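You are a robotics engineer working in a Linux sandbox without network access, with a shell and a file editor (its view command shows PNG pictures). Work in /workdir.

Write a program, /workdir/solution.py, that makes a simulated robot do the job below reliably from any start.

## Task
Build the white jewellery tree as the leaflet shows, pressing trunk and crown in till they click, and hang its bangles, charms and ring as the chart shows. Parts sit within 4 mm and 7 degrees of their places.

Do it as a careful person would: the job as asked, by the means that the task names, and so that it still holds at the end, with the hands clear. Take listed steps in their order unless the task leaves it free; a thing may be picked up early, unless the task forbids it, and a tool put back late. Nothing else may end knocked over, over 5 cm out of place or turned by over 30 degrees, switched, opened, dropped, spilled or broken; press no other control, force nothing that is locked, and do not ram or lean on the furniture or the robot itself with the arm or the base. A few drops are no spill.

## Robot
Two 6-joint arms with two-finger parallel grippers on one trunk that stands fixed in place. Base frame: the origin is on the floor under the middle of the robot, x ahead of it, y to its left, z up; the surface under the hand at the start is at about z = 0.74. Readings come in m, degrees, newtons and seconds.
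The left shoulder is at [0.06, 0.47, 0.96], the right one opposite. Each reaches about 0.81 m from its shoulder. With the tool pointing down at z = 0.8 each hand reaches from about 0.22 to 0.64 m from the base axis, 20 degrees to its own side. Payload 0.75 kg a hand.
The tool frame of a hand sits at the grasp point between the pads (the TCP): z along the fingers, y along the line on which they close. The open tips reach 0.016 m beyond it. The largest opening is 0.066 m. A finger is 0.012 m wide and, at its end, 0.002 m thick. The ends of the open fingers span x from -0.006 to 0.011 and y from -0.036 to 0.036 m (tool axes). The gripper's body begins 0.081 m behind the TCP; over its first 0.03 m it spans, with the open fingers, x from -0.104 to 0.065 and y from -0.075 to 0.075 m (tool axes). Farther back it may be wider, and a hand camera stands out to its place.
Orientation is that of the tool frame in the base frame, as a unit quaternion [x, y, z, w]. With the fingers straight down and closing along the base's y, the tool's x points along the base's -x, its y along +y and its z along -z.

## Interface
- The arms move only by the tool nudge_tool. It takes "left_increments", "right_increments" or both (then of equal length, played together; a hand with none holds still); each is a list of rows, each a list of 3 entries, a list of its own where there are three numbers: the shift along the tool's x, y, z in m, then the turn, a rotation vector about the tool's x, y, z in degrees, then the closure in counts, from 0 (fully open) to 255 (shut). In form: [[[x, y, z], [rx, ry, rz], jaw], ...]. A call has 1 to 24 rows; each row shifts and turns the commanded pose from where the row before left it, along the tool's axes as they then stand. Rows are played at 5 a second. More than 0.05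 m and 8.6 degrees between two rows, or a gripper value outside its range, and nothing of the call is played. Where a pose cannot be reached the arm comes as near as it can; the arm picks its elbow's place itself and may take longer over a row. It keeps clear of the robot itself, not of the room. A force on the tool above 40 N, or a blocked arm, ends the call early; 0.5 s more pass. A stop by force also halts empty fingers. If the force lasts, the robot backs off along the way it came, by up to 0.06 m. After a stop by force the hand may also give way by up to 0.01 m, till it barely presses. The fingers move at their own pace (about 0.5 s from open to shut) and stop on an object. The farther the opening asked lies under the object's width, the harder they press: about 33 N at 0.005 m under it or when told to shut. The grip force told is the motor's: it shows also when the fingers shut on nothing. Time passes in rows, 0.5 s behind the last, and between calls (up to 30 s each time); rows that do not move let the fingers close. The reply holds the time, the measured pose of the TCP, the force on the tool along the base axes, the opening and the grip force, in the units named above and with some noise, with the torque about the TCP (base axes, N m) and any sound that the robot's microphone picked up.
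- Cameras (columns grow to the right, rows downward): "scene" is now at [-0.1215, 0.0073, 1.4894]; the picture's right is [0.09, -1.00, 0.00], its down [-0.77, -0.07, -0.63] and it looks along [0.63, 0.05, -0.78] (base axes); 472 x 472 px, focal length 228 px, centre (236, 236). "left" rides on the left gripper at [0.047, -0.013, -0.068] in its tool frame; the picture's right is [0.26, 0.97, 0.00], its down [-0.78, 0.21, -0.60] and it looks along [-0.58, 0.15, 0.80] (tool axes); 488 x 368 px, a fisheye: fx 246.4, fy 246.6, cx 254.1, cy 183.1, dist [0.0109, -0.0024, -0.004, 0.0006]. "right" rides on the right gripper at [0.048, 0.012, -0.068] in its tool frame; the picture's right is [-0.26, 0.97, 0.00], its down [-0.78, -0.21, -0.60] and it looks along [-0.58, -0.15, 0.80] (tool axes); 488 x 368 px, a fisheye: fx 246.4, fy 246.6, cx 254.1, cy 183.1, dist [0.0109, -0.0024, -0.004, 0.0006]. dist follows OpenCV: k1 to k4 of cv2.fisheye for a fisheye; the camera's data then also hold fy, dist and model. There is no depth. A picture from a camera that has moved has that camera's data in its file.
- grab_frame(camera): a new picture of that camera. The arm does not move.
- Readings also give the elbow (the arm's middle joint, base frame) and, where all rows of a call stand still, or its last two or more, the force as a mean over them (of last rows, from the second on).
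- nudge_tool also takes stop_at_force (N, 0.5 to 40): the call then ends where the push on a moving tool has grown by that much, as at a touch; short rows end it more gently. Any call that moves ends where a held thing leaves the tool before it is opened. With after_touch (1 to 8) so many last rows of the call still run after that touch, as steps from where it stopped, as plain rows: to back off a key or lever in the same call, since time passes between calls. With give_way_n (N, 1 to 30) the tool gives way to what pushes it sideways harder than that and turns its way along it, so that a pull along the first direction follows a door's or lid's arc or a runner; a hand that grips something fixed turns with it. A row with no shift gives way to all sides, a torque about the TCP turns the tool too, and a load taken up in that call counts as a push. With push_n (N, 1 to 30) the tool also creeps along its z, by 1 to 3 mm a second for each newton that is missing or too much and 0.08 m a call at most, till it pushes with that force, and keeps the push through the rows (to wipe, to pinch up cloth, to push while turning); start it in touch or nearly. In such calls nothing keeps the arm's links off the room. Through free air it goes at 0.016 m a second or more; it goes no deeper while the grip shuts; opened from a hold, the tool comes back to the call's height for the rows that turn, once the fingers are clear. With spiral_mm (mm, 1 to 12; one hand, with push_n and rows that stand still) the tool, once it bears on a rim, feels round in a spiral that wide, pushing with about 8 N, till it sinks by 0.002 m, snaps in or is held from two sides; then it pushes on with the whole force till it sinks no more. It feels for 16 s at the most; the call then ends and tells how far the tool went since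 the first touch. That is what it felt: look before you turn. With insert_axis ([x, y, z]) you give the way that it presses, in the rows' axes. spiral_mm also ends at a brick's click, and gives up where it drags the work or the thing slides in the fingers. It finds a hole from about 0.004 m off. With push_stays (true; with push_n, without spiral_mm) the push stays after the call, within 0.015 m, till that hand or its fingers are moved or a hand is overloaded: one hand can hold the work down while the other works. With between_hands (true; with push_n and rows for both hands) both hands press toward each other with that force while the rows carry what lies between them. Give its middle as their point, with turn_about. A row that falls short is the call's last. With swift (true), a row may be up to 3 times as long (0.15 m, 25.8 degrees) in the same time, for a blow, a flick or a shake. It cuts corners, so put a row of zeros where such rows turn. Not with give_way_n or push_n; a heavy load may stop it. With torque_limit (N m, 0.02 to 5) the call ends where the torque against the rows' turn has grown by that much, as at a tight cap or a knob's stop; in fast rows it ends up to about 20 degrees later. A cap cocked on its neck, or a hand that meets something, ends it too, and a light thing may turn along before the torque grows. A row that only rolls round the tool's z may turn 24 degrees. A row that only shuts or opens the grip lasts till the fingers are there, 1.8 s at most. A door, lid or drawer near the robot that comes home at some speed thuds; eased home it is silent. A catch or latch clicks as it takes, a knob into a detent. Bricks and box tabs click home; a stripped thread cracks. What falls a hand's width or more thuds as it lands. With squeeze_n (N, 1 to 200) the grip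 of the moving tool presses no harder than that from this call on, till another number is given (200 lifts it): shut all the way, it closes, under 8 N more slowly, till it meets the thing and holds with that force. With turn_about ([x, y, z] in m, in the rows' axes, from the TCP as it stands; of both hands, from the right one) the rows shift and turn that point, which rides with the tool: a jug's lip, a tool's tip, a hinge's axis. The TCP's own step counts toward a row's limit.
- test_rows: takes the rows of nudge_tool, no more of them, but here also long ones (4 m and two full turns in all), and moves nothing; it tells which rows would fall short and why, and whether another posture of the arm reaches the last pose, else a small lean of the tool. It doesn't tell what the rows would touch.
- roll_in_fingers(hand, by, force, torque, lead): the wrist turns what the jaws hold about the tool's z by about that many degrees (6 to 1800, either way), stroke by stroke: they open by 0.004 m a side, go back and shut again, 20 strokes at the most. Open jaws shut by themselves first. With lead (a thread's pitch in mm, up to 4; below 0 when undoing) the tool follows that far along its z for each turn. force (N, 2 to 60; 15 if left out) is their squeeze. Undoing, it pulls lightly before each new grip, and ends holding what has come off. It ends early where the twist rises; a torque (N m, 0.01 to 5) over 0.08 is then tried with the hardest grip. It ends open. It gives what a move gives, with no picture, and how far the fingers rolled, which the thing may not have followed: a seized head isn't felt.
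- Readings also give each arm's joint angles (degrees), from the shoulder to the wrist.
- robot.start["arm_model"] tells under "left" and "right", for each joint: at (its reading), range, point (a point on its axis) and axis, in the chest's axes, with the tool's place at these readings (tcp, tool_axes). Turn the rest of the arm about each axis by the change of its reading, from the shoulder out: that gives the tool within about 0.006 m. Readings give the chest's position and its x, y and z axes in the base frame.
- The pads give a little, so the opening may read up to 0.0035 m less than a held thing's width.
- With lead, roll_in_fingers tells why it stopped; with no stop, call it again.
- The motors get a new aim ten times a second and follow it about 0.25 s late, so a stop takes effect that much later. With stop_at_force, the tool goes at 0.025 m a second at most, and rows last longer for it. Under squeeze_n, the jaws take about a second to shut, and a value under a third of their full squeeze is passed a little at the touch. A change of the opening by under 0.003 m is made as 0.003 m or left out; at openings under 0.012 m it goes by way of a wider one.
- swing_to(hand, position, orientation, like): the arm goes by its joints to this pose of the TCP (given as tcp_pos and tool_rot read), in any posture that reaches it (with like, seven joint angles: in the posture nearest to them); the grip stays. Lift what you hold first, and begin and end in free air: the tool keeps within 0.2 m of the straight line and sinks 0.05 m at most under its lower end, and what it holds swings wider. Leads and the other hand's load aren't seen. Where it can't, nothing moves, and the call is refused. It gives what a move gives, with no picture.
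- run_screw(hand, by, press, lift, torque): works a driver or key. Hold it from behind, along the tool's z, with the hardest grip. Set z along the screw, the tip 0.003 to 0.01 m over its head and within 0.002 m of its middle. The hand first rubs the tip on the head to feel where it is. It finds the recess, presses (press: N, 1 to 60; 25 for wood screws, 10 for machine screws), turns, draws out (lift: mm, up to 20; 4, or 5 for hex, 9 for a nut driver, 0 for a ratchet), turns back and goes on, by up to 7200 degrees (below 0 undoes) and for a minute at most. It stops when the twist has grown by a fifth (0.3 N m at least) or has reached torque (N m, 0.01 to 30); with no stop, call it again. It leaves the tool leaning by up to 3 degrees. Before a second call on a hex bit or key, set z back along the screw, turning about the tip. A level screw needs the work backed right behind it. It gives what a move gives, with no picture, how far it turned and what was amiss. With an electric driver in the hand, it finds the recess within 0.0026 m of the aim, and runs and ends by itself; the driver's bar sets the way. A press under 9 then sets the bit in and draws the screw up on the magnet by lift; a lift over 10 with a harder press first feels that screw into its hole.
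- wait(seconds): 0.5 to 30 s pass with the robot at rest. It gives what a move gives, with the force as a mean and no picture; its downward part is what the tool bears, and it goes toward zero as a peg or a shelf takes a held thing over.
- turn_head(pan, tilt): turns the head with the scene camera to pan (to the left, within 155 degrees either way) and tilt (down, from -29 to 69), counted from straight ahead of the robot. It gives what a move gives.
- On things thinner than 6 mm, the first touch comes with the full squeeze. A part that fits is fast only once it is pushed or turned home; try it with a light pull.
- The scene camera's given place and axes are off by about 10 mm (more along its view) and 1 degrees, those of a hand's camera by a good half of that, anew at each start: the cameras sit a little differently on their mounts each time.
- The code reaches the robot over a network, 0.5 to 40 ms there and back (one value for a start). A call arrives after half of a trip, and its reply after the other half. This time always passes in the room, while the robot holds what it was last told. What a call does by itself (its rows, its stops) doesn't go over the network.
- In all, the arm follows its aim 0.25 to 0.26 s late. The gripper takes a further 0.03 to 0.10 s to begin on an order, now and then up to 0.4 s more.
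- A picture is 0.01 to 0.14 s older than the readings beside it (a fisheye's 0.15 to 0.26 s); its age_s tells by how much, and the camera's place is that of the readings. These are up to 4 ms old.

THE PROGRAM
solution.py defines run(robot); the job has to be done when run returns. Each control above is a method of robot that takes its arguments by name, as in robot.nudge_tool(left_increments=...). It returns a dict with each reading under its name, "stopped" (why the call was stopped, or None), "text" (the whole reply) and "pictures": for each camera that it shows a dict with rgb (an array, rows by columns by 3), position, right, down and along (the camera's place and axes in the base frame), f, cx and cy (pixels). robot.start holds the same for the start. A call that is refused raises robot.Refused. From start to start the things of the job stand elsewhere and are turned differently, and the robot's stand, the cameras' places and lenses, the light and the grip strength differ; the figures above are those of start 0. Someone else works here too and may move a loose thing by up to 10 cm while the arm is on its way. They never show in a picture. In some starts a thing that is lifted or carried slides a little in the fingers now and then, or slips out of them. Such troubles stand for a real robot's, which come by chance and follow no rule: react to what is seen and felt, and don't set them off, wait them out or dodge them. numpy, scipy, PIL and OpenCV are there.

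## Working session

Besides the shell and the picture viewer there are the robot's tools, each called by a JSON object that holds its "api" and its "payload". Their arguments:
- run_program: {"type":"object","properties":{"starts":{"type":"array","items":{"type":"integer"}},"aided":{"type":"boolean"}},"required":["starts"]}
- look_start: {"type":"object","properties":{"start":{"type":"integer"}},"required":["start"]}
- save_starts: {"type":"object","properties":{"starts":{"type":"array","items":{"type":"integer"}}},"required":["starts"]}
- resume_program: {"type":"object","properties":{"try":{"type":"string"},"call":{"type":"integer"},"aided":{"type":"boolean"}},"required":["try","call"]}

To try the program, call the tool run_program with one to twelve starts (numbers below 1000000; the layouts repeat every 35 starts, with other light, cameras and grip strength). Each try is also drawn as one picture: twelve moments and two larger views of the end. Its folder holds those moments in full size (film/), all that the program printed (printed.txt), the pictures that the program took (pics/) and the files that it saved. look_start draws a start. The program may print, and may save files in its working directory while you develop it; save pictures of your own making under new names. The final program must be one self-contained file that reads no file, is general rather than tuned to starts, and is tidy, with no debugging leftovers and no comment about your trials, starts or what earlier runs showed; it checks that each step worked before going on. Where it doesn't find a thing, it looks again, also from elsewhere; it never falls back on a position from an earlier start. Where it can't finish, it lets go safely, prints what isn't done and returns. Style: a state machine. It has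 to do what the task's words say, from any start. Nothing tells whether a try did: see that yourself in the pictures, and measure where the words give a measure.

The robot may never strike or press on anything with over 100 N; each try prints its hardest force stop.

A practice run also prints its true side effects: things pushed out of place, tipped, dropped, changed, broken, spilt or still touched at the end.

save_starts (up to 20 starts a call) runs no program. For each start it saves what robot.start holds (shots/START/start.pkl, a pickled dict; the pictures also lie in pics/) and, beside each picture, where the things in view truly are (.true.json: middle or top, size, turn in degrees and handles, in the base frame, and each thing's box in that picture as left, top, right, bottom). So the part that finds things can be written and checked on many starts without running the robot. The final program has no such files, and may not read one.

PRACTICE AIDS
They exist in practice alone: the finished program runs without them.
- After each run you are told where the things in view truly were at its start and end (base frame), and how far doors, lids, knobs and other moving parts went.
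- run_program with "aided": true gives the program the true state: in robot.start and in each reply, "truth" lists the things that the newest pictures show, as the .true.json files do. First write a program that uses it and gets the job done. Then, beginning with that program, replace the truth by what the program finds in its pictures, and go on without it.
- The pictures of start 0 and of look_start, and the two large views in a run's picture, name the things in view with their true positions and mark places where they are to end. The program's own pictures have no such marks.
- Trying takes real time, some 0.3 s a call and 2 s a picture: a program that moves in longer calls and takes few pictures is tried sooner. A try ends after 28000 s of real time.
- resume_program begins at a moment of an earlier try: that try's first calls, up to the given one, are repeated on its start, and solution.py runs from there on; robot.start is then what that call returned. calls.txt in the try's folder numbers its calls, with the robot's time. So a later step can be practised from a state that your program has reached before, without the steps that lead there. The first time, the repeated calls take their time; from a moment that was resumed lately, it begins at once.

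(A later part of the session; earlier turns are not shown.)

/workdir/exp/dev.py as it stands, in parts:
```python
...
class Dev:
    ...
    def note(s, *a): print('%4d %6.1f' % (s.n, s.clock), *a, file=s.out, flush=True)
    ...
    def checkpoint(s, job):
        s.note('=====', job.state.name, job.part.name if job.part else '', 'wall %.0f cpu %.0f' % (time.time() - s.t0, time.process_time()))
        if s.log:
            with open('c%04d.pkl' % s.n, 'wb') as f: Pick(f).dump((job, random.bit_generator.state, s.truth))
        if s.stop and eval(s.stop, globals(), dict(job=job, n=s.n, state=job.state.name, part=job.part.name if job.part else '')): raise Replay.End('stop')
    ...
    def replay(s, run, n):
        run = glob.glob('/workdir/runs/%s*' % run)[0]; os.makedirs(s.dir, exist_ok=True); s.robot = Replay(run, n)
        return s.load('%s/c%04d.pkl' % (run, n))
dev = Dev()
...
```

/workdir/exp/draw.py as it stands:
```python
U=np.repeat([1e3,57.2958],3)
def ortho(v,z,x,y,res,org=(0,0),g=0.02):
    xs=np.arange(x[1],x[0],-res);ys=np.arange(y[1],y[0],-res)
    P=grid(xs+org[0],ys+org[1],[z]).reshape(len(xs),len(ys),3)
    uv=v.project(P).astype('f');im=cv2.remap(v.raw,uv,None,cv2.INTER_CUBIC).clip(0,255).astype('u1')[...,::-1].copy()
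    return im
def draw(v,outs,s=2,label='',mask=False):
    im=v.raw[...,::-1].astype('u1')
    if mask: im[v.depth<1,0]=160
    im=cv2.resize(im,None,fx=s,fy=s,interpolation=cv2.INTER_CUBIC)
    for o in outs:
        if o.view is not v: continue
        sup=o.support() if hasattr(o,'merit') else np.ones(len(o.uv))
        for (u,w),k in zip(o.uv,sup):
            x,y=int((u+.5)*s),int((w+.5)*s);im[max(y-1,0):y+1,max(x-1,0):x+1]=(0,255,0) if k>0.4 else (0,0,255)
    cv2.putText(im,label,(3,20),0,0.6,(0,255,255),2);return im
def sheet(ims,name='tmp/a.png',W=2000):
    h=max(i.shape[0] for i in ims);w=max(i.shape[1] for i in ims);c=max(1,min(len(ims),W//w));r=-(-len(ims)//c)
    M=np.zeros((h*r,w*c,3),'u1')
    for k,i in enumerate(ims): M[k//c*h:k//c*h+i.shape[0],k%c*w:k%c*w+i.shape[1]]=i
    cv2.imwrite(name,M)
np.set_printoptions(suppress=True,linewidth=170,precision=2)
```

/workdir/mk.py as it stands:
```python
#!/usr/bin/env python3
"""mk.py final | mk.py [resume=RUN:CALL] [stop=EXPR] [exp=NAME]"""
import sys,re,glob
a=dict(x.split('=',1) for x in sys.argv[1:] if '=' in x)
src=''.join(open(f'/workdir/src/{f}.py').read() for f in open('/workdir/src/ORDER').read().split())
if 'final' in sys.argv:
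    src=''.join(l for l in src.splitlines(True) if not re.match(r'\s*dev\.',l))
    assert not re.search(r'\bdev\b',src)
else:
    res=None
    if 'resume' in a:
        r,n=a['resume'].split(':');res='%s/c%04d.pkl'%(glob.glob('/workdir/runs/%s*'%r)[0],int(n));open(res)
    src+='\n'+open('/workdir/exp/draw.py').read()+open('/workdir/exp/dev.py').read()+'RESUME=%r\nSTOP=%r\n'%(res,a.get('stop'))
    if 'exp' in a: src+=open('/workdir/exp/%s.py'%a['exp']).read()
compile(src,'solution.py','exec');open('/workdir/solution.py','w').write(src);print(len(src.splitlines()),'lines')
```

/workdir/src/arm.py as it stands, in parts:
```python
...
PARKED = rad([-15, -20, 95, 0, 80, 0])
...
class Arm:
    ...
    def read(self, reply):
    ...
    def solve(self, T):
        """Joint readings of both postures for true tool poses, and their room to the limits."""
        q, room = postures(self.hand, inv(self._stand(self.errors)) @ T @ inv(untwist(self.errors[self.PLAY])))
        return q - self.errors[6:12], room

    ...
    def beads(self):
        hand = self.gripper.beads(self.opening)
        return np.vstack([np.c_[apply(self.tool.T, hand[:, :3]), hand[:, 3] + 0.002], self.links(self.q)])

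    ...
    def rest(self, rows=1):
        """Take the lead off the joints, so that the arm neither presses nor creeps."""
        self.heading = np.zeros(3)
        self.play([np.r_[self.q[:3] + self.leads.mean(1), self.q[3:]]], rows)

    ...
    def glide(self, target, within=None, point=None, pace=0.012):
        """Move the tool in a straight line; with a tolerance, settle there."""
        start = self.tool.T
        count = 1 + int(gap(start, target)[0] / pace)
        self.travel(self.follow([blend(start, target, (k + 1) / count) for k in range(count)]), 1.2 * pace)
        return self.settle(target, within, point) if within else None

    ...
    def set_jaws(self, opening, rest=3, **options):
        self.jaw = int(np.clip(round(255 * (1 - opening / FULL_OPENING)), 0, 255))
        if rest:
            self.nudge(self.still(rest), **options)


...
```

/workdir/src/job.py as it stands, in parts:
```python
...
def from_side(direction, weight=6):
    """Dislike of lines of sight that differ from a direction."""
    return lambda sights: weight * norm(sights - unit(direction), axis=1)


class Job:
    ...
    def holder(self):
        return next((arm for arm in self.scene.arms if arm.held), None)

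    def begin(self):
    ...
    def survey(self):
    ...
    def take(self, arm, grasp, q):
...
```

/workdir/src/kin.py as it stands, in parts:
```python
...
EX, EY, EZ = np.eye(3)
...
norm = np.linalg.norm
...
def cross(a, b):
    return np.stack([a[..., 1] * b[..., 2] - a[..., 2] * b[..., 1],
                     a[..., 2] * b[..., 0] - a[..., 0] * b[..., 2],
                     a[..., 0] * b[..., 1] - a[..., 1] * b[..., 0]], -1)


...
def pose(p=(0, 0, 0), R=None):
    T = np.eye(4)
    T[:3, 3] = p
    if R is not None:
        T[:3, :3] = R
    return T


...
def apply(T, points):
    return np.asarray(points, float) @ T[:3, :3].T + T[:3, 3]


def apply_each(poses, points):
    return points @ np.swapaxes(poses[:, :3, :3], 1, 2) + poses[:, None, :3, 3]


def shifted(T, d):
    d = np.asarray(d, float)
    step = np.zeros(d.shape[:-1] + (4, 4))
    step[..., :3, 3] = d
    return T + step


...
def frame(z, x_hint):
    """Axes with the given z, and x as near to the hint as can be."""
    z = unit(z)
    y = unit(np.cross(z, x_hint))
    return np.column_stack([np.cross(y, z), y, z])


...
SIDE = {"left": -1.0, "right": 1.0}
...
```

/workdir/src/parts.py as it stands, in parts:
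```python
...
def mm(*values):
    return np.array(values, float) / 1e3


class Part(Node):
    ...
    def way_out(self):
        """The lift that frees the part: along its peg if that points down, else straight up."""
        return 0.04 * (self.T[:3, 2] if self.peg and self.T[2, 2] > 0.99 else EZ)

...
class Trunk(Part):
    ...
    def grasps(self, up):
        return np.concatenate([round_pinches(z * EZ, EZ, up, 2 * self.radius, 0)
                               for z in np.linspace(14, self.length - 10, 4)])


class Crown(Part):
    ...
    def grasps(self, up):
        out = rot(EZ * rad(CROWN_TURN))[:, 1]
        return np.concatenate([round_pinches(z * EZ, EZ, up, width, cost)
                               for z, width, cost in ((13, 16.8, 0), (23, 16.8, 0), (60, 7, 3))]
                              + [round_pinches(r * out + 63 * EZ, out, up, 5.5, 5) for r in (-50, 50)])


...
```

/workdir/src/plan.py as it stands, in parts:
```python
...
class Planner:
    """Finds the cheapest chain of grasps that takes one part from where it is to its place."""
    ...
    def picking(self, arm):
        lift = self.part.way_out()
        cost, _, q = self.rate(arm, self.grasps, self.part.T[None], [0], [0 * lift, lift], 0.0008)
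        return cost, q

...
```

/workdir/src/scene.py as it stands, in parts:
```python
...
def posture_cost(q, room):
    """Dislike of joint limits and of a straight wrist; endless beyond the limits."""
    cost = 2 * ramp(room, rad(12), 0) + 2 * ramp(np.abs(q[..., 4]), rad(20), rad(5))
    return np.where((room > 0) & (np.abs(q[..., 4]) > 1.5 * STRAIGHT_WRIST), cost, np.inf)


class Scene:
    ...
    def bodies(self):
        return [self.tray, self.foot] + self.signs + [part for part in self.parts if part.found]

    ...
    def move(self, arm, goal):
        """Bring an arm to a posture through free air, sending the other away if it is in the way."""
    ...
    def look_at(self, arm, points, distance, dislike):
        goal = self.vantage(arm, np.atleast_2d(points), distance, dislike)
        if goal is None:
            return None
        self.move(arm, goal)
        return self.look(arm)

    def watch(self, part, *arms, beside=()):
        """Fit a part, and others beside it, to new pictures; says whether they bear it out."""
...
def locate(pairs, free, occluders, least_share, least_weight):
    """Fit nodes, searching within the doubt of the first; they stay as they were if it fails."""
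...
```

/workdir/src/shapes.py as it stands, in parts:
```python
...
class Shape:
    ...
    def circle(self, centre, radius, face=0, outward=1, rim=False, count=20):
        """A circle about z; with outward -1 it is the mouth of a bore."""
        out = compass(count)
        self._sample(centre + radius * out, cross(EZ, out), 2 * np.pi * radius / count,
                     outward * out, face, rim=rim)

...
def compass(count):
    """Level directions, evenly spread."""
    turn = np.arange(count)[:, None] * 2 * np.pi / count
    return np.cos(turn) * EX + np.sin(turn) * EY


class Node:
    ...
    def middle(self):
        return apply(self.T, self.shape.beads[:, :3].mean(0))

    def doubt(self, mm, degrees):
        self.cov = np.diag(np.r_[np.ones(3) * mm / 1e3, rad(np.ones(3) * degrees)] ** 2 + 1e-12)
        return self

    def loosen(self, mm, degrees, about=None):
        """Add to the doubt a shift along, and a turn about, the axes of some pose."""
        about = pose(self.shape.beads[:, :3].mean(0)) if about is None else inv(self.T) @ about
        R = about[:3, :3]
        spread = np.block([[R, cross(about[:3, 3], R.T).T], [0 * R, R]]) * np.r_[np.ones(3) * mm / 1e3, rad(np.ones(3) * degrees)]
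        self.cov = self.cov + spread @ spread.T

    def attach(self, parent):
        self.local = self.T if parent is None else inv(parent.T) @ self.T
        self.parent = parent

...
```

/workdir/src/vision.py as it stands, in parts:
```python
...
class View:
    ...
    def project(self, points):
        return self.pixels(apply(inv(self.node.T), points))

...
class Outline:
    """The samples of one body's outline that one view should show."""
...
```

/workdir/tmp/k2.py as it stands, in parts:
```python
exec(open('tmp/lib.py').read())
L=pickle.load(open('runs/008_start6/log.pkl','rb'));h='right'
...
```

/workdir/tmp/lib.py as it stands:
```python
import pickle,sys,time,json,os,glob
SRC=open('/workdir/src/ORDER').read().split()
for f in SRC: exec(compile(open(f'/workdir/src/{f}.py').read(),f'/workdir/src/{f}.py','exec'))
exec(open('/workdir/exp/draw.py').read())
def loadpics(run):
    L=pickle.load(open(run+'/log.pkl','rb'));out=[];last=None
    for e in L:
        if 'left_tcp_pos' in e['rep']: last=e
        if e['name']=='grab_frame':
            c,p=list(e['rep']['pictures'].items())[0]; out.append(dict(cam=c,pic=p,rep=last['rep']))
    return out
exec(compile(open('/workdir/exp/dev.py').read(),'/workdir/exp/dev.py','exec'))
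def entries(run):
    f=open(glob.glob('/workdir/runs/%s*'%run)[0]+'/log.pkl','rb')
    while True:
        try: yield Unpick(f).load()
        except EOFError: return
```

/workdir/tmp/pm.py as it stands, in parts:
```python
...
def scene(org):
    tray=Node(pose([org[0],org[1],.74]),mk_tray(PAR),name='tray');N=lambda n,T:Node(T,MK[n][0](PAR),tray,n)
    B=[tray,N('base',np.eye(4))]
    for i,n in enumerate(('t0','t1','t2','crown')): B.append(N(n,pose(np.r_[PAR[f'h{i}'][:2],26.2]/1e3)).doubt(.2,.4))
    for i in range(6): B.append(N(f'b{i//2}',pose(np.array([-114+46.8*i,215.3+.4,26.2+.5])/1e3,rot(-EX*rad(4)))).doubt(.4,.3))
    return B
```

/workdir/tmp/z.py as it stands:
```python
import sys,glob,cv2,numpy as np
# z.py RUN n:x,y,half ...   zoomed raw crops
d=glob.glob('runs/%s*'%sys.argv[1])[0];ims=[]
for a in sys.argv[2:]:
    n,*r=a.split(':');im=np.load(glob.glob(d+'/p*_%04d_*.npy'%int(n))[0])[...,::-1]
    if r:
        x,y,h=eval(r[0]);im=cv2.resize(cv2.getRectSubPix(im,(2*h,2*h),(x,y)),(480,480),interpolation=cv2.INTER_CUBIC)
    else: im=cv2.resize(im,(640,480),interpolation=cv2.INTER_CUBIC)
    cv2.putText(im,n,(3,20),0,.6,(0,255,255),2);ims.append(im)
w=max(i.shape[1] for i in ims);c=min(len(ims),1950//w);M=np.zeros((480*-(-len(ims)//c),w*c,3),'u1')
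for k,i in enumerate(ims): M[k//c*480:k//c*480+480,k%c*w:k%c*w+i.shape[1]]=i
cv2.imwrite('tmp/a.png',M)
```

View /workdir/tmp/a.png

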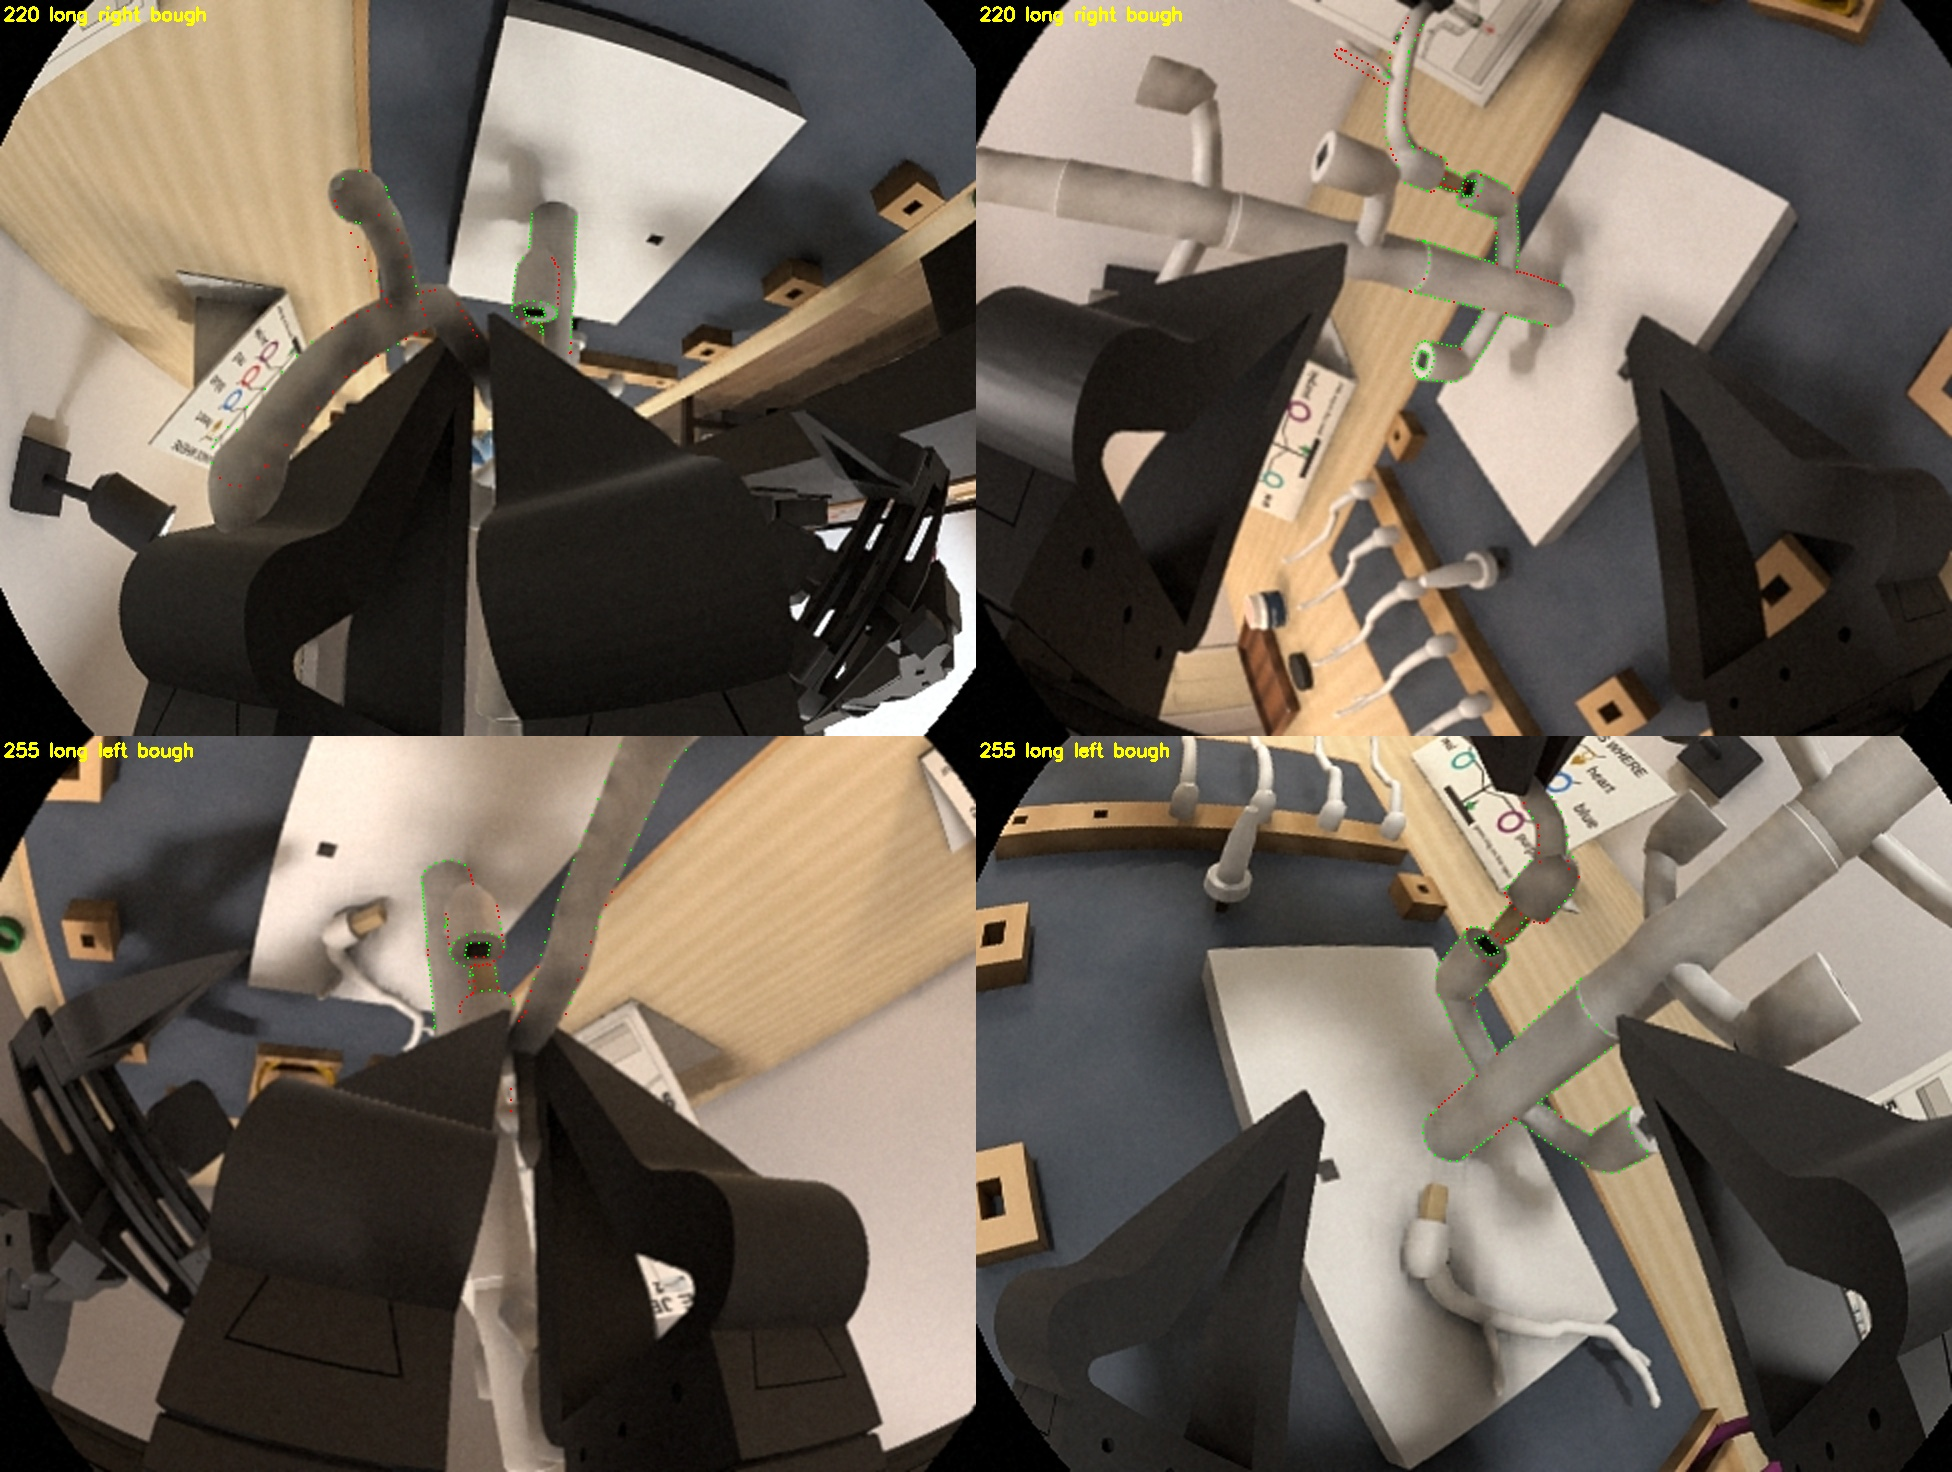

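```bash
cd /workdir
grep -n "^def \|^class " tmp/pm.py; sed -n '/^def bundle/,/^def [a-z]*_*zz/p' tmp/pm.py | head -70; python3 tmp/z.py 014_start16 255:270,280,70 255:270,90,45 220:230,60,50 219:160,170,110
```

```text
6:def mk_tray(p):
15:def mk_base(p):
21:def bundle(groups,keys,reach,fixed=(),sig=5,freecam=True):
53:def showpar(keys):
55:def savepar(): json.dump(PAR,open('tmp/par.json','w'))
56:def balance_of(v,pts):
59:def getviews(run,org=(0.45,0.05),cache=True):
77:def savecams(run,V): pickle.dump([v.node.local for v in V],open(run+'/cams.pkl','wb'))
78:def locate(v,bodies):
88:def _b(pts): return [c for y,z in pts for c in (y,z+0.07*y)]
97:def mk_trunk(p,i):
105:def mk_bough(p,i):
111:def mk_crown(p):
118:def mk_spur(p):
121:def mk_tray(p):
132:def scene(org):
def bundle(groups,keys,reach,fixed=(),sig=5,freecam=True):
    """groups: list of (pairs, free nodes, occluders); bodies have .name in MK"""
    idx=[(k,i) for k in keys for i in range(len(PAR[k])) if (k,i) not in fixed]
    names={b.name for g in groups for _,b in g[0]}
    base={n:MK[n][0](PAR) for n in names if n in MK};pert={}
    for g in groups:
        for b in g[2]+[b for _,b in g[0]]:
            if b.name in base: b.shape=base[b.name]
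    for j,(k,i) in enumerate(idx):
        for n in base:
            if k in MK[n][1]:
                p=dict(PAR);p[k]=list(p[k]);p[k][i]+=1e-5;pert.setdefault(n,[]).append((j,MK[n][0](p)))
    H=np.eye(len(idx))/sig**2;bb=np.zeros(len(idx));tot=[]
    for pairs,free,occ in groups:
        outs,_=fit(pairs,free,occ,(reach,))
        if not outs: continue
        rows=[];W=[];A=[]
        for o in outs:
            J=np.zeros((len(o.uv),len(idx)));keep=o.body.shape
            R=o.body.T[:3,:3];g=o.gradient@R;r0=keep.samples[o.index];gn=norm(g,axis=1)
            for j,sh in pert.get(o.body.name,[]):
                d=(sh.samples[o.index]-r0)/1e-5
                J[:,j]=dot(g,d[:,:3])+gn*d[:,12]*np.sign(r0[:,12])
            aim,tr=assign(o.offset,o.merit,np.zeros(len(o.uv)),max(0.6,reach/3))
            rows.append(np.hstack([J]+[o.slopes(n) for n in free]));W.append(tr*o.weight/0.5);A.append(aim)
        J=np.vstack(rows);W=np.concatenate(W);A=np.concatenate(A);N=(J.T*W)@J;r=J.T@(W*A);m=len(idx)
        for k,n in enumerate(free): N[m+6*k:m+6*k+6,m+6*k:m+6*k+6]+=np.linalg.inv(n.cov)
        K=N[:m,m:]@np.linalg.inv(N[m:,m:]);H+=N[:m,:m]-K@N[m:,:m];bb+=r[:m]-K@r[m:]
        tot.append((agreement(outs)[0],np.sqrt((W*A*A).sum()/W.sum())))
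    d=np.linalg.solve(H,bb)*1.5
    for j,(k,i) in enumerate(idx): PAR[k][i]=float(PAR[k][i]+np.clip(d[j],-3,3))
    print('reach',reach,np.mean(tot,0),np.abs(d).max())
def showpar(keys):
    for k in keys: print(k,np.round(PAR[k],2).tolist())
def savepar(): json.dump(PAR,open('tmp/par.json','w'))
def balance_of(v,pts):
    uv=v.project(pts);ok=v.shows(uv);c=sample_image(v.raw,uv[ok]) if ok.any() else np.zeros((0,3))
    return c[(c.min(1)>70)&(c.max(1)<245)]
def getviews(run,org=(0.45,0.05),cache=True):
    P=[p for p in loadpics(run) if p['cam']!='scene'];V=[]
    for p in P:
        v=View(p['pic']);v.info=p;v.hand=p['cam'];V.append(v)
    pts=grid(org[0]+np.linspace(0.02,0.08,5),org[1]+np.linspace(-.07,.07,8),[0.769])
    for h in HANDS:
        vs=[v for v in V if v.hand==h]
        if not vs: continue
        c=np.vstack([balance_of(v,pts) for v in vs]);bal=np.median(c.mean(1,keepdims=True)/c,0)
        op=[v for v in vs if v.info['rep'][h+'_opening']>0.064]
        m=np.percentile([v.value for v in op],85,axis=0)<62
        m=cv2.dilate(m.astype('u1'),np.ones((7,7),'u1'))
        for v in vs:
            v.set_balance(bal);v.materials=v.materials.astype('f2');v.raw=v.raw.astype('u1');v.warmth=v.tint=v.value=None
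            if v in op: v.clear[m>0]=0
    if cache and os.path.exists(run+'/cams.pkl'):
        for v,T in zip(V,pickle.load(open(run+'/cams.pkl','rb'))): v.node.local=T
    return V
def savecams(run,V): pickle.dump([v.node.local for v in V],open(run+'/cams.pkl','wb'))
def locate(v,bodies):
    best=None;T0=v.node.local.copy()
    outs=[Outline(v,b,bodies) for b in bodies];a=rad(np.arange(-8,8.1,1))
    steps=grid([0],[0],[-0.012,0,0.012],a,a,rad([-4,-2,0,2,4]));sc=search(outs,v.node,steps,4)
    for t in range(4):
        s=steps[sc.argmax()];sc[norm(steps[:,3:5]-s[3:5],axis=1)<rad(1.6)]=0
        v.node.local=T0@pose(s[:3],rot(s[3:]));v.node.doubt(12,3)
        o,_=fit([(v,b) for b in bodies],[v.node],bodies,(12,8,4,2.5));g=agreement(o)[0]
        if best is None or g>best[0]: best=(g,v.node.local.copy())
    v.node.local=best[1];return best[0]
def _b(pts): return [c for y,z in pts for c in (y,z+0.07*y)]
for k,v in dict(t0=[91,11.5,24,4.3,6,4.5,6],t1=[76,10.6,-26,4.1,5.6,4.2,5.3],t2=[61,9.8,22,3.8,4.9,3.9,4.8],
  cup=[38,15,9,18,6.5,24,4,4],arm=[55,22,50,39,5.7,5.5],tp=[14,14,14,14],ct=[0,0,0],tt=[0,0,0],
```

View /workdir/tmp/a.png

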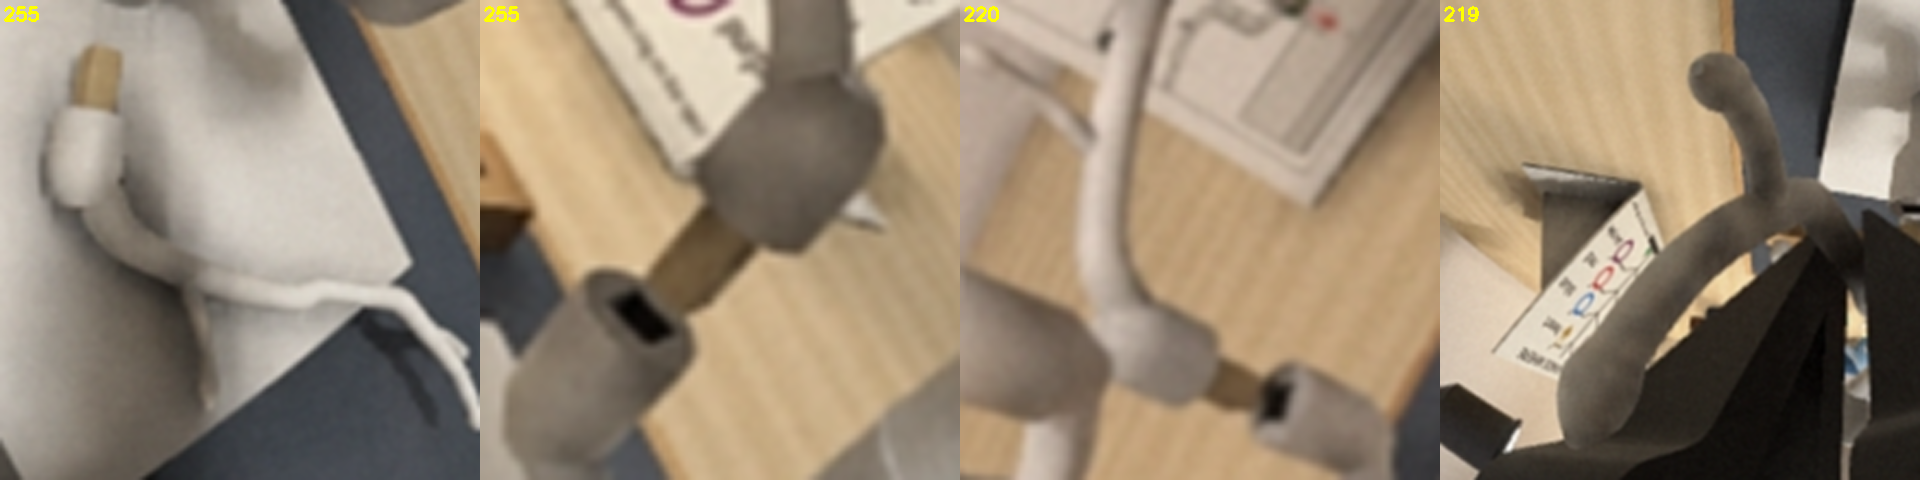

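```bash
cd /workdir && cat > exp/e8.py <<'E'
def experiment(job):
    job.begin(); job.survey(); scene = job.scene; job.data = []
    y = [t for t in dev.truth.values() if t['name'].startswith('yellow')][0]['centre']
    names = {(483,-165): ['long right bough', 'medium right bough', 'short right bough'],
             (483,-215): ['spur', 'green ring', 'heart charm', 'square charm', 'yellow bangle'],
             (533,-265): ['long left bough', 'medium left bough', 'short left bough', 'crown']}[round(y[0]*1e3), round(y[1]*1e3)]
    for k, name in enumerate(names):
        part = job.part = [p for p in scene.parts if p.name == name][0]
        try:
            arm = scene.arms[int(part.middle[1] < 0)]; views = []
            if 'bough' not in name:
                for d in compass(4):
                    views.append(scene.look_at(arm, part.middle, 0.12, from_side(d + [0, 0, -0.9])))
                job.data.append((name, 'slot', [v for v in views if v], part.T))
                part.doubt(3, 4); locate([(v, part) for v in views if v], [part], scene.bodies(), 0.2, 8)
            pl = Planner(scene, part); cost, q = pl.picking(arm)
            pinch = apply_each(pl.grasps['T'], mm(3, 0, 9)[None])[:, 0]
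            cost = cost + pl.grasps['cost'] + (5 * (pinch[:, 1] < 0.03) if 'bough' in name else 0)
            i = cost.argmin(); lift = part.way_out(); dev.note('PICK', name, cost[i])
            job.take(arm, pl.grasps[i], q[i]); arm.glide(shifted(arm.tool.T, lift), pace=0.006); arm.rest()
            part.loosen(2, (3, 6, 3), arm.tool.T); scene.watch(part, arm)
            T = pose(apply(scene.tray.T, [-0.03, 0.04 * -SIDE[arm.hand], 0.17]), frame([0.3, SIDE[arm.hand], -0.5], EZ))
            qq, room = arm.solve(T); scene.move(arm, qq[posture_cost(qq, room).argmin()])
            part.loosen(2, (3, 6, 3), arm.tool.T); scene.watch(part, arm); views = [scene.views[-1]]
            s = SIDE[arm.hand]
            for d in ((0, -0.3 * s, -1), (1, -0.2 * s, -0.7), (1, -0.4 * s, -0.1), (0.3, -s, -0.3), (0, -s, 0.2), (-1, -0.6 * s, -0.2), (-1, -0.2 * s, -0.8)):
                views.append(scene.look_at(arm.other, part.middle, 0.11, from_side(d, 12)))
            job.data.append((name, 'hand', [v for v in views if v], part.T))
            scene.move(arm.other, PARKED)
            T = pose(apply(scene.tray.T, [[-0.05, 0.07, 0.11], [0.06, 0.02, 0.11], [-0.05, -0.12, 0.11], [0.05, -0.14, 0.11], [0.06, -0.04, 0.11]][k]), frame([0, 0.3 * s, -1], EX))
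            qq, room = arm.solve(T); scene.move(arm, qq[posture_cost(qq, room).argmin()])
        except Setback as e:
            dev.note('SETBACK', e)
        if job.holder:
            job.holder.set_jaws(0.066); part.attach(None); job.holder.held = None; part.found = False
        dev.checkpoint(job)
    for arm in scene.arms:
        for x, y in ((-0.1, 0.1), (0.05, 0.1), (-0.05, 0)):
            scene.look_at(arm, apply(scene.tray.T, [x, -SIDE[arm.hand] * y, 0]), 0.24, from_side([0.1, 0.2 * SIDE[arm.hand], -1]))
        scene.move(arm, PARKED)
    dev.checkpoint(job)
E
./mk.py exp=e8
```

```text
2136 lines
```

{"api": "run_program", "payload": {"starts": [6,13,16], "aided": true}}

```text
start 6: the program ran to its end; ended at 360 s after 178 calls; force stops 0; side effects: none; picture: runs/015_start6/film.png
truly, at the start (base frame, m): long bough middle [0.341, 0.331, 0.789], turned 90.0 degrees; purple resin bangle middle [0.575, -0.165, 0.783], turned 0.0 degrees; long bough middle [0.388, 0.331, 0.789], turned 90.0 degrees; teal resin bangle middle [0.575, -0.217, 0.783], turned 0.0 degrees; medium bough middle [0.435, 0.322, 0.789], turned 90.0 degrees; red resin bangle middle [0.575, -0.269, 0.783], turned 0.0 degrees; medium bough middle [0.482, 0.322, 0.789], turned 90.0 degrees; yellow resin bangle middle [0.483, -0.165, 0.783], turned 0.0 degrees; short bough middle [0.528, 0.313, 0.79], turned 90.0 degrees; blue resin bangle middle [0.483, -0.217, 0.783], turned 0.0 degrees; short bough middle [0.575, 0.313, 0.79], turned 90.0 degrees; orange resin bangle middle [0.483, -0.269, 0.783], turned 0.0 degrees; heart hoop charm middle [0.393, -0.25, 0.781], turned 0.0 degrees; square hoop charm middle [0.393, -0.295, 0.781], turned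 0.0 degrees; ring spur middle [0.405, 0.214, 0.781], turned 129.0 degrees; green resin ring middle [0.371, -0.367, 0.745], turned -152.0 degrees
truly, at the end (base frame, m): long bough middle [0.416, 0.109, 0.76], turned 88.0 degrees; purple resin bangle middle [0.575, -0.165, 0.783], turned 0.0 degrees; long bough middle [0.388, 0.331, 0.789], turned 90.0 degrees; teal resin bangle middle [0.575, -0.217, 0.783], turned 0.0 degrees; medium bough middle [0.53, 0.08, 0.778], turned -25.0 degrees; red resin bangle middle [0.575, -0.269, 0.783], turned 0.0 degrees; medium bough middle [0.482, 0.322, 0.789], turned 90.0 degrees; yellow resin bangle middle [0.483, -0.165, 0.783], turned 0.0 degrees; short bough middle [0.419, -0.049, 0.756], turned -10.0 degrees; blue resin bangle middle [0.483, -0.217, 0.783], turned 0.0 degrees; short bough middle [0.575, 0.313, 0.79], turned 90.0 degrees; orange resin bangle middle [0.483, -0.269, 0.783], turned 0.0 degrees; square hoop charm middle [0.393, -0.295, 0.781], turned 0.0 degrees; ring spur middle [0.405, 0.214, 0.781], turned 129.0 degrees; green resin ring middle [0.371, -0.367, 0.745], turned -152.0 degrees; long trunk piece middle [0.34, 0.18, 0.804], turned -90.0 degrees

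start 13: the program ran to its end; ended at 477 s after 219 calls; force stops 0; side effects: none; picture: runs/015_start13/film.png
truly, at the start (base frame, m): long bough middle [0.391, 0.231, 0.789], turned 90.0 degrees; purple resin bangle middle [0.625, -0.265, 0.783], turned 0.0 degrees; long bough middle [0.438, 0.231, 0.789], turned 90.0 degrees; teal resin bangle middle [0.625, -0.317, 0.783], turned 0.0 degrees; medium bough middle [0.485, 0.222, 0.789], turned 90.0 degrees; red resin bangle middle [0.625, -0.369, 0.783], turned 0.0 degrees; medium bough middle [0.532, 0.222, 0.789], turned 90.0 degrees; yellow resin bangle middle [0.533, -0.265, 0.783], turned 0.0 degrees; short bough middle [0.578, 0.213, 0.79], turned 90.0 degrees; blue resin bangle middle [0.533, -0.317, 0.783], turned 0.0 degrees; short bough middle [0.625, 0.213, 0.79], turned 90.0 degrees; orange resin bangle middle [0.533, -0.369, 0.783], turned 0.0 degrees; heart hoop charm middle [0.443, -0.35, 0.781], turned 0.0 degrees; square hoop charm middle [0.443, -0.395, 0.781], turned 0.0 degrees; green resin ring middle [0.632, -0.149, 0.756], turned -97.0 degrees; long trunk piece middle [0.39, 0.08, 0.804], turned -90.0 degrees
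truly, at the end (base frame, m): long bough middle [0.391, 0.231, 0.789], turned 90.0 degrees; purple resin bangle middle [0.626, -0.264, 0.783], turned 0.0 degrees; long bough middle [0.454, 0.037, 0.771], turned -20.0 degrees; teal resin bangle middle [0.625, -0.317, 0.784], turned 0.0 degrees; medium bough middle [0.485, 0.222, 0.789], turned 90.0 degrees; red resin bangle middle [0.625, -0.369, 0.784], turned 0.0 degrees; medium bough middle [0.51, 0.02, 0.778], turned -13.0 degrees; yellow resin bangle middle [0.533, -0.265, 0.784], turned 0.0 degrees; short bough middle [0.578, 0.213, 0.79], turned 90.0 degrees; blue resin bangle middle [0.533, -0.317, 0.784], turned 0.0 degrees; short bough middle [0.386, -0.086, 0.756], turned -160.0 degrees; orange resin bangle middle [0.533, -0.369, 0.784], turned 0.0 degrees; heart hoop charm middle [0.443, -0.35, 0.781], turned 0.0 degrees; square hoop charm middle [0.443, -0.395, 0.781], turned 0.0 degrees; ring spur middle [0.683, 0.151, 0.77], turned 174.0 degrees; green resin ring middle [0.632, -0.149, 0.756], turned -97.0 degrees

start 16: the program ran to its end; ended at 587 s after 281 calls; force stops 0; side effects: none; picture: runs/015_start16/film.png
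truly, at the start (base frame, m): long bough middle [0.341, 0.281, 0.789], turned 90.0 degrees; purple resin bangle middle [0.575, -0.215, 0.783], turned 0.0 degrees; long bough middle [0.388, 0.281, 0.789], turned 90.0 degrees; teal resin bangle middle [0.575, -0.267, 0.783], turned 0.0 degrees; medium bough middle [0.435, 0.272, 0.789], turned 90.0 degrees; red resin bangle middle [0.575, -0.319, 0.783], turned 0.0 degrees; medium bough middle [0.482, 0.272, 0.789], turned 90.0 degrees; yellow resin bangle middle [0.483, -0.215, 0.783], turned 0.0 degrees; short bough middle [0.528, 0.263, 0.79], turned 90.0 degrees; blue resin bangle middle [0.483, -0.267, 0.783], turned 0.0 degrees; short bough middle [0.575, 0.263, 0.79], turned 90.0 degrees; orange resin bangle middle [0.483, -0.319, 0.783], turned 0.0 degrees; heart hoop charm middle [0.393, -0.3, 0.781], turned 0.0 degrees; square hoop charm middle [0.393, -0.345, 0.781], turned 0.0 degrees; ring spur middle [0.453, 0.151, 0.781], turned 83.0 degrees; green resin ring middle [0.268, -0.11, 0.745], turned 105.0 degrees
truly, at the end (base frame, m): long bough middle [0.341, 0.281, 0.789], turned 90.0 degrees; purple resin bangle middle [0.575, -0.215, 0.783], turned 0.0 degrees; long bough middle [0.388, 0.281, 0.789], turned 90.0 degrees; teal resin bangle middle [0.575, -0.267, 0.783], turned 0.0 degrees; medium bough middle [0.435, 0.272, 0.789], turned 90.0 degrees; red resin bangle middle [0.575, -0.319, 0.783], turned 0.0 degrees; medium bough middle [0.482, 0.272, 0.789], turned 90.0 degrees; yellow resin bangle middle [0.522, -0.055, 0.779], turned 97.0 degrees; short bough middle [0.528, 0.263, 0.79], turned 90.0 degrees; blue resin bangle middle [0.483, -0.267, 0.783], turned 0.0 degrees; short bough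 middle [0.575, 0.263, 0.79], turned 90.0 degrees; orange resin bangle middle [0.483, -0.319, 0.783], turned 0.0 degrees; heart hoop charm middle [0.423, -0.129, 0.753], turned -120.0 degrees; square hoop charm middle [0.484, -0.152, 0.753], turned 160.0 degrees; ring spur middle [0.362, 0.1, 0.76], turned 103.0 degrees; green resin ring middle [0.268, -0.11, 0.745], turned 105.0 degrees
```

```bash
cd /workdir && for s in 6 13 16; do grep -hE "SETBACK|grip|PICK|REPLY \{'h|Trace" runs/015_start$s/out.txt | cut -c1-150; done; cat > tmp/d15.py <<'E'
exec(open('tmp/lib.py').read())
D={}
JOBS={}
for s in (6,13,16):
    n=int(sorted(glob.glob('runs/015_start%d/c0*.pkl'%s))[-1][-8:-4]); job=JOBS[s]=dev.replay('015_start%d'%s,n)
    for name,where,views,T in job.data: D[name,where]=(views,T,[p for p in job.scene.parts if p.name==name][0],job)
def face(v,T,c,half,px=480):
    """virtual pinhole crop, upright with the part's z"""
    eye=v.node.T[:3,3];c=apply(T,c);R=frame(c-eye,cross(c-eye,T[:3,2]));s=np.linspace(-half,half,px)
    P=c+s[None,:,None]*R[:,0]+s[:,None,None]*R[:,1]
    im=cv2.remap(v.raw,v.project(P).astype('f'),None,cv2.INTER_CUBIC)[...,::-1].copy()
    def proj(p):
        l=(p-eye)@R;return (l[:,:2]/l[:,2:]*norm(c-eye)+half)/(2*half)*(px-1)
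    return im,proj
def crops(key,half,over=True,px=480,occ=None):
    views,T,part,job=D[key];ims=[];part.parent=None;part.local=T
    b=part.shape.beads[:,:3];c=(b.min(0)+b.max(0))/2
    for v in views:
        im,proj=face(v,T,c,half,px)
        if over:
            for x,y in proj(Outline(v,part,[part]).points): cv2.circle(im,(int(x),int(y)),1,(0,255,0),-1)
        ims.append(im)
    return ims
E
cat > tmp/t.py <<'E'
exec(open('tmp/d15.py').read())
print({k:len(v[0]) for k,v in D.items()})
sheet(crops(('long right bough','hand'),0.085)+crops(('long left bough','hand'),0.085))
E
python3 tmp/t.py
```

```text
  45   76.1 PICK long right bough 1.188936536149508
  53   87.9 grip left 0.0053 0.0062 33.3 [ 0.   72.87 29.95]
  83  153.0 PICK medium right bough 1.0826451313615546
  89  162.1 grip left 0.0053 0.0062 32.8 [ 0.   53.87 29.92]
 119  228.8 PICK short right bough 1.0708623784684914
 130  242.1 grip left 0.0049 0.0062 33.4 [ 0.   37.37 29.26]
  46   82.5 PICK long left bough 1.2794259164560386
  55   94.7 grip left 0.0052 0.0062 33.6 [ 0.   72.48 30.  ]
  85  159.2 PICK medium left bough 1.0620266065671855
  91  167.9 grip left 0.0049 0.0062 32.7 [ 0.   53.49 29.87]
 120  233.3 PICK short left bough 1.2607068838426911
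 127  247.1 grip left 0.0052 0.0062 32.8 [-0.39 38.11 29.42]
 165  337.0 PICK crown 0.9607341558966495
 174  366.9 grip right 0.0159 0.016800000000000002 32.9 [ 1.17 -0.57 22.25]
  58  106.1 PICK spur 1.489811240586925
  65  116.2 grip left 0.0218 0.023 33.0 [-0.61 -0.43  3.7 ]
 112  232.5 PICK green ring 4.608492585893838
 118  241.7 SETBACK the right arm has fallen short
 127  265.8 PICK heart charm 0.5838306279909409
 136  277.5 grip right 0.0035 0.0032 33.2 [ 8.45 14.64  0.  ]
 179  371.8 PICK square charm 0.5966226707689138
 186  381.9 grip right 0.0039 0.0032 33.6 [ 4.37 16.32  0.  ]
 227  476.6 PICK yellow bangle 0.07026444827834416
 233  484.9 grip right 0.0109 0.012 33.1 [15.59 27.34  0.  ]
{('long right bough', 'hand'): 8, ('medium right bough', 'hand'): 8, ('short right bough', 'hand'): 8, ('long left bough', 'hand'): 8, ('medium left bough', 'hand'): 8, ('short left bough', 'hand'): 8, ('crown', 'slot'): 3, ('crown', 'hand'): 8, ('spur', 'slot'): 4, ('spur', 'hand'): 8, ('green ring', 'slot'): 4, ('heart charm', 'slot'): 4, ('heart charm', 'hand'): 8, ('square charm', 'slot'): 4, ('square charm', 'hand'): 8, ('yellow bangle', 'slot'): 4, ('yellow bangle', 'hand'): 8}
```

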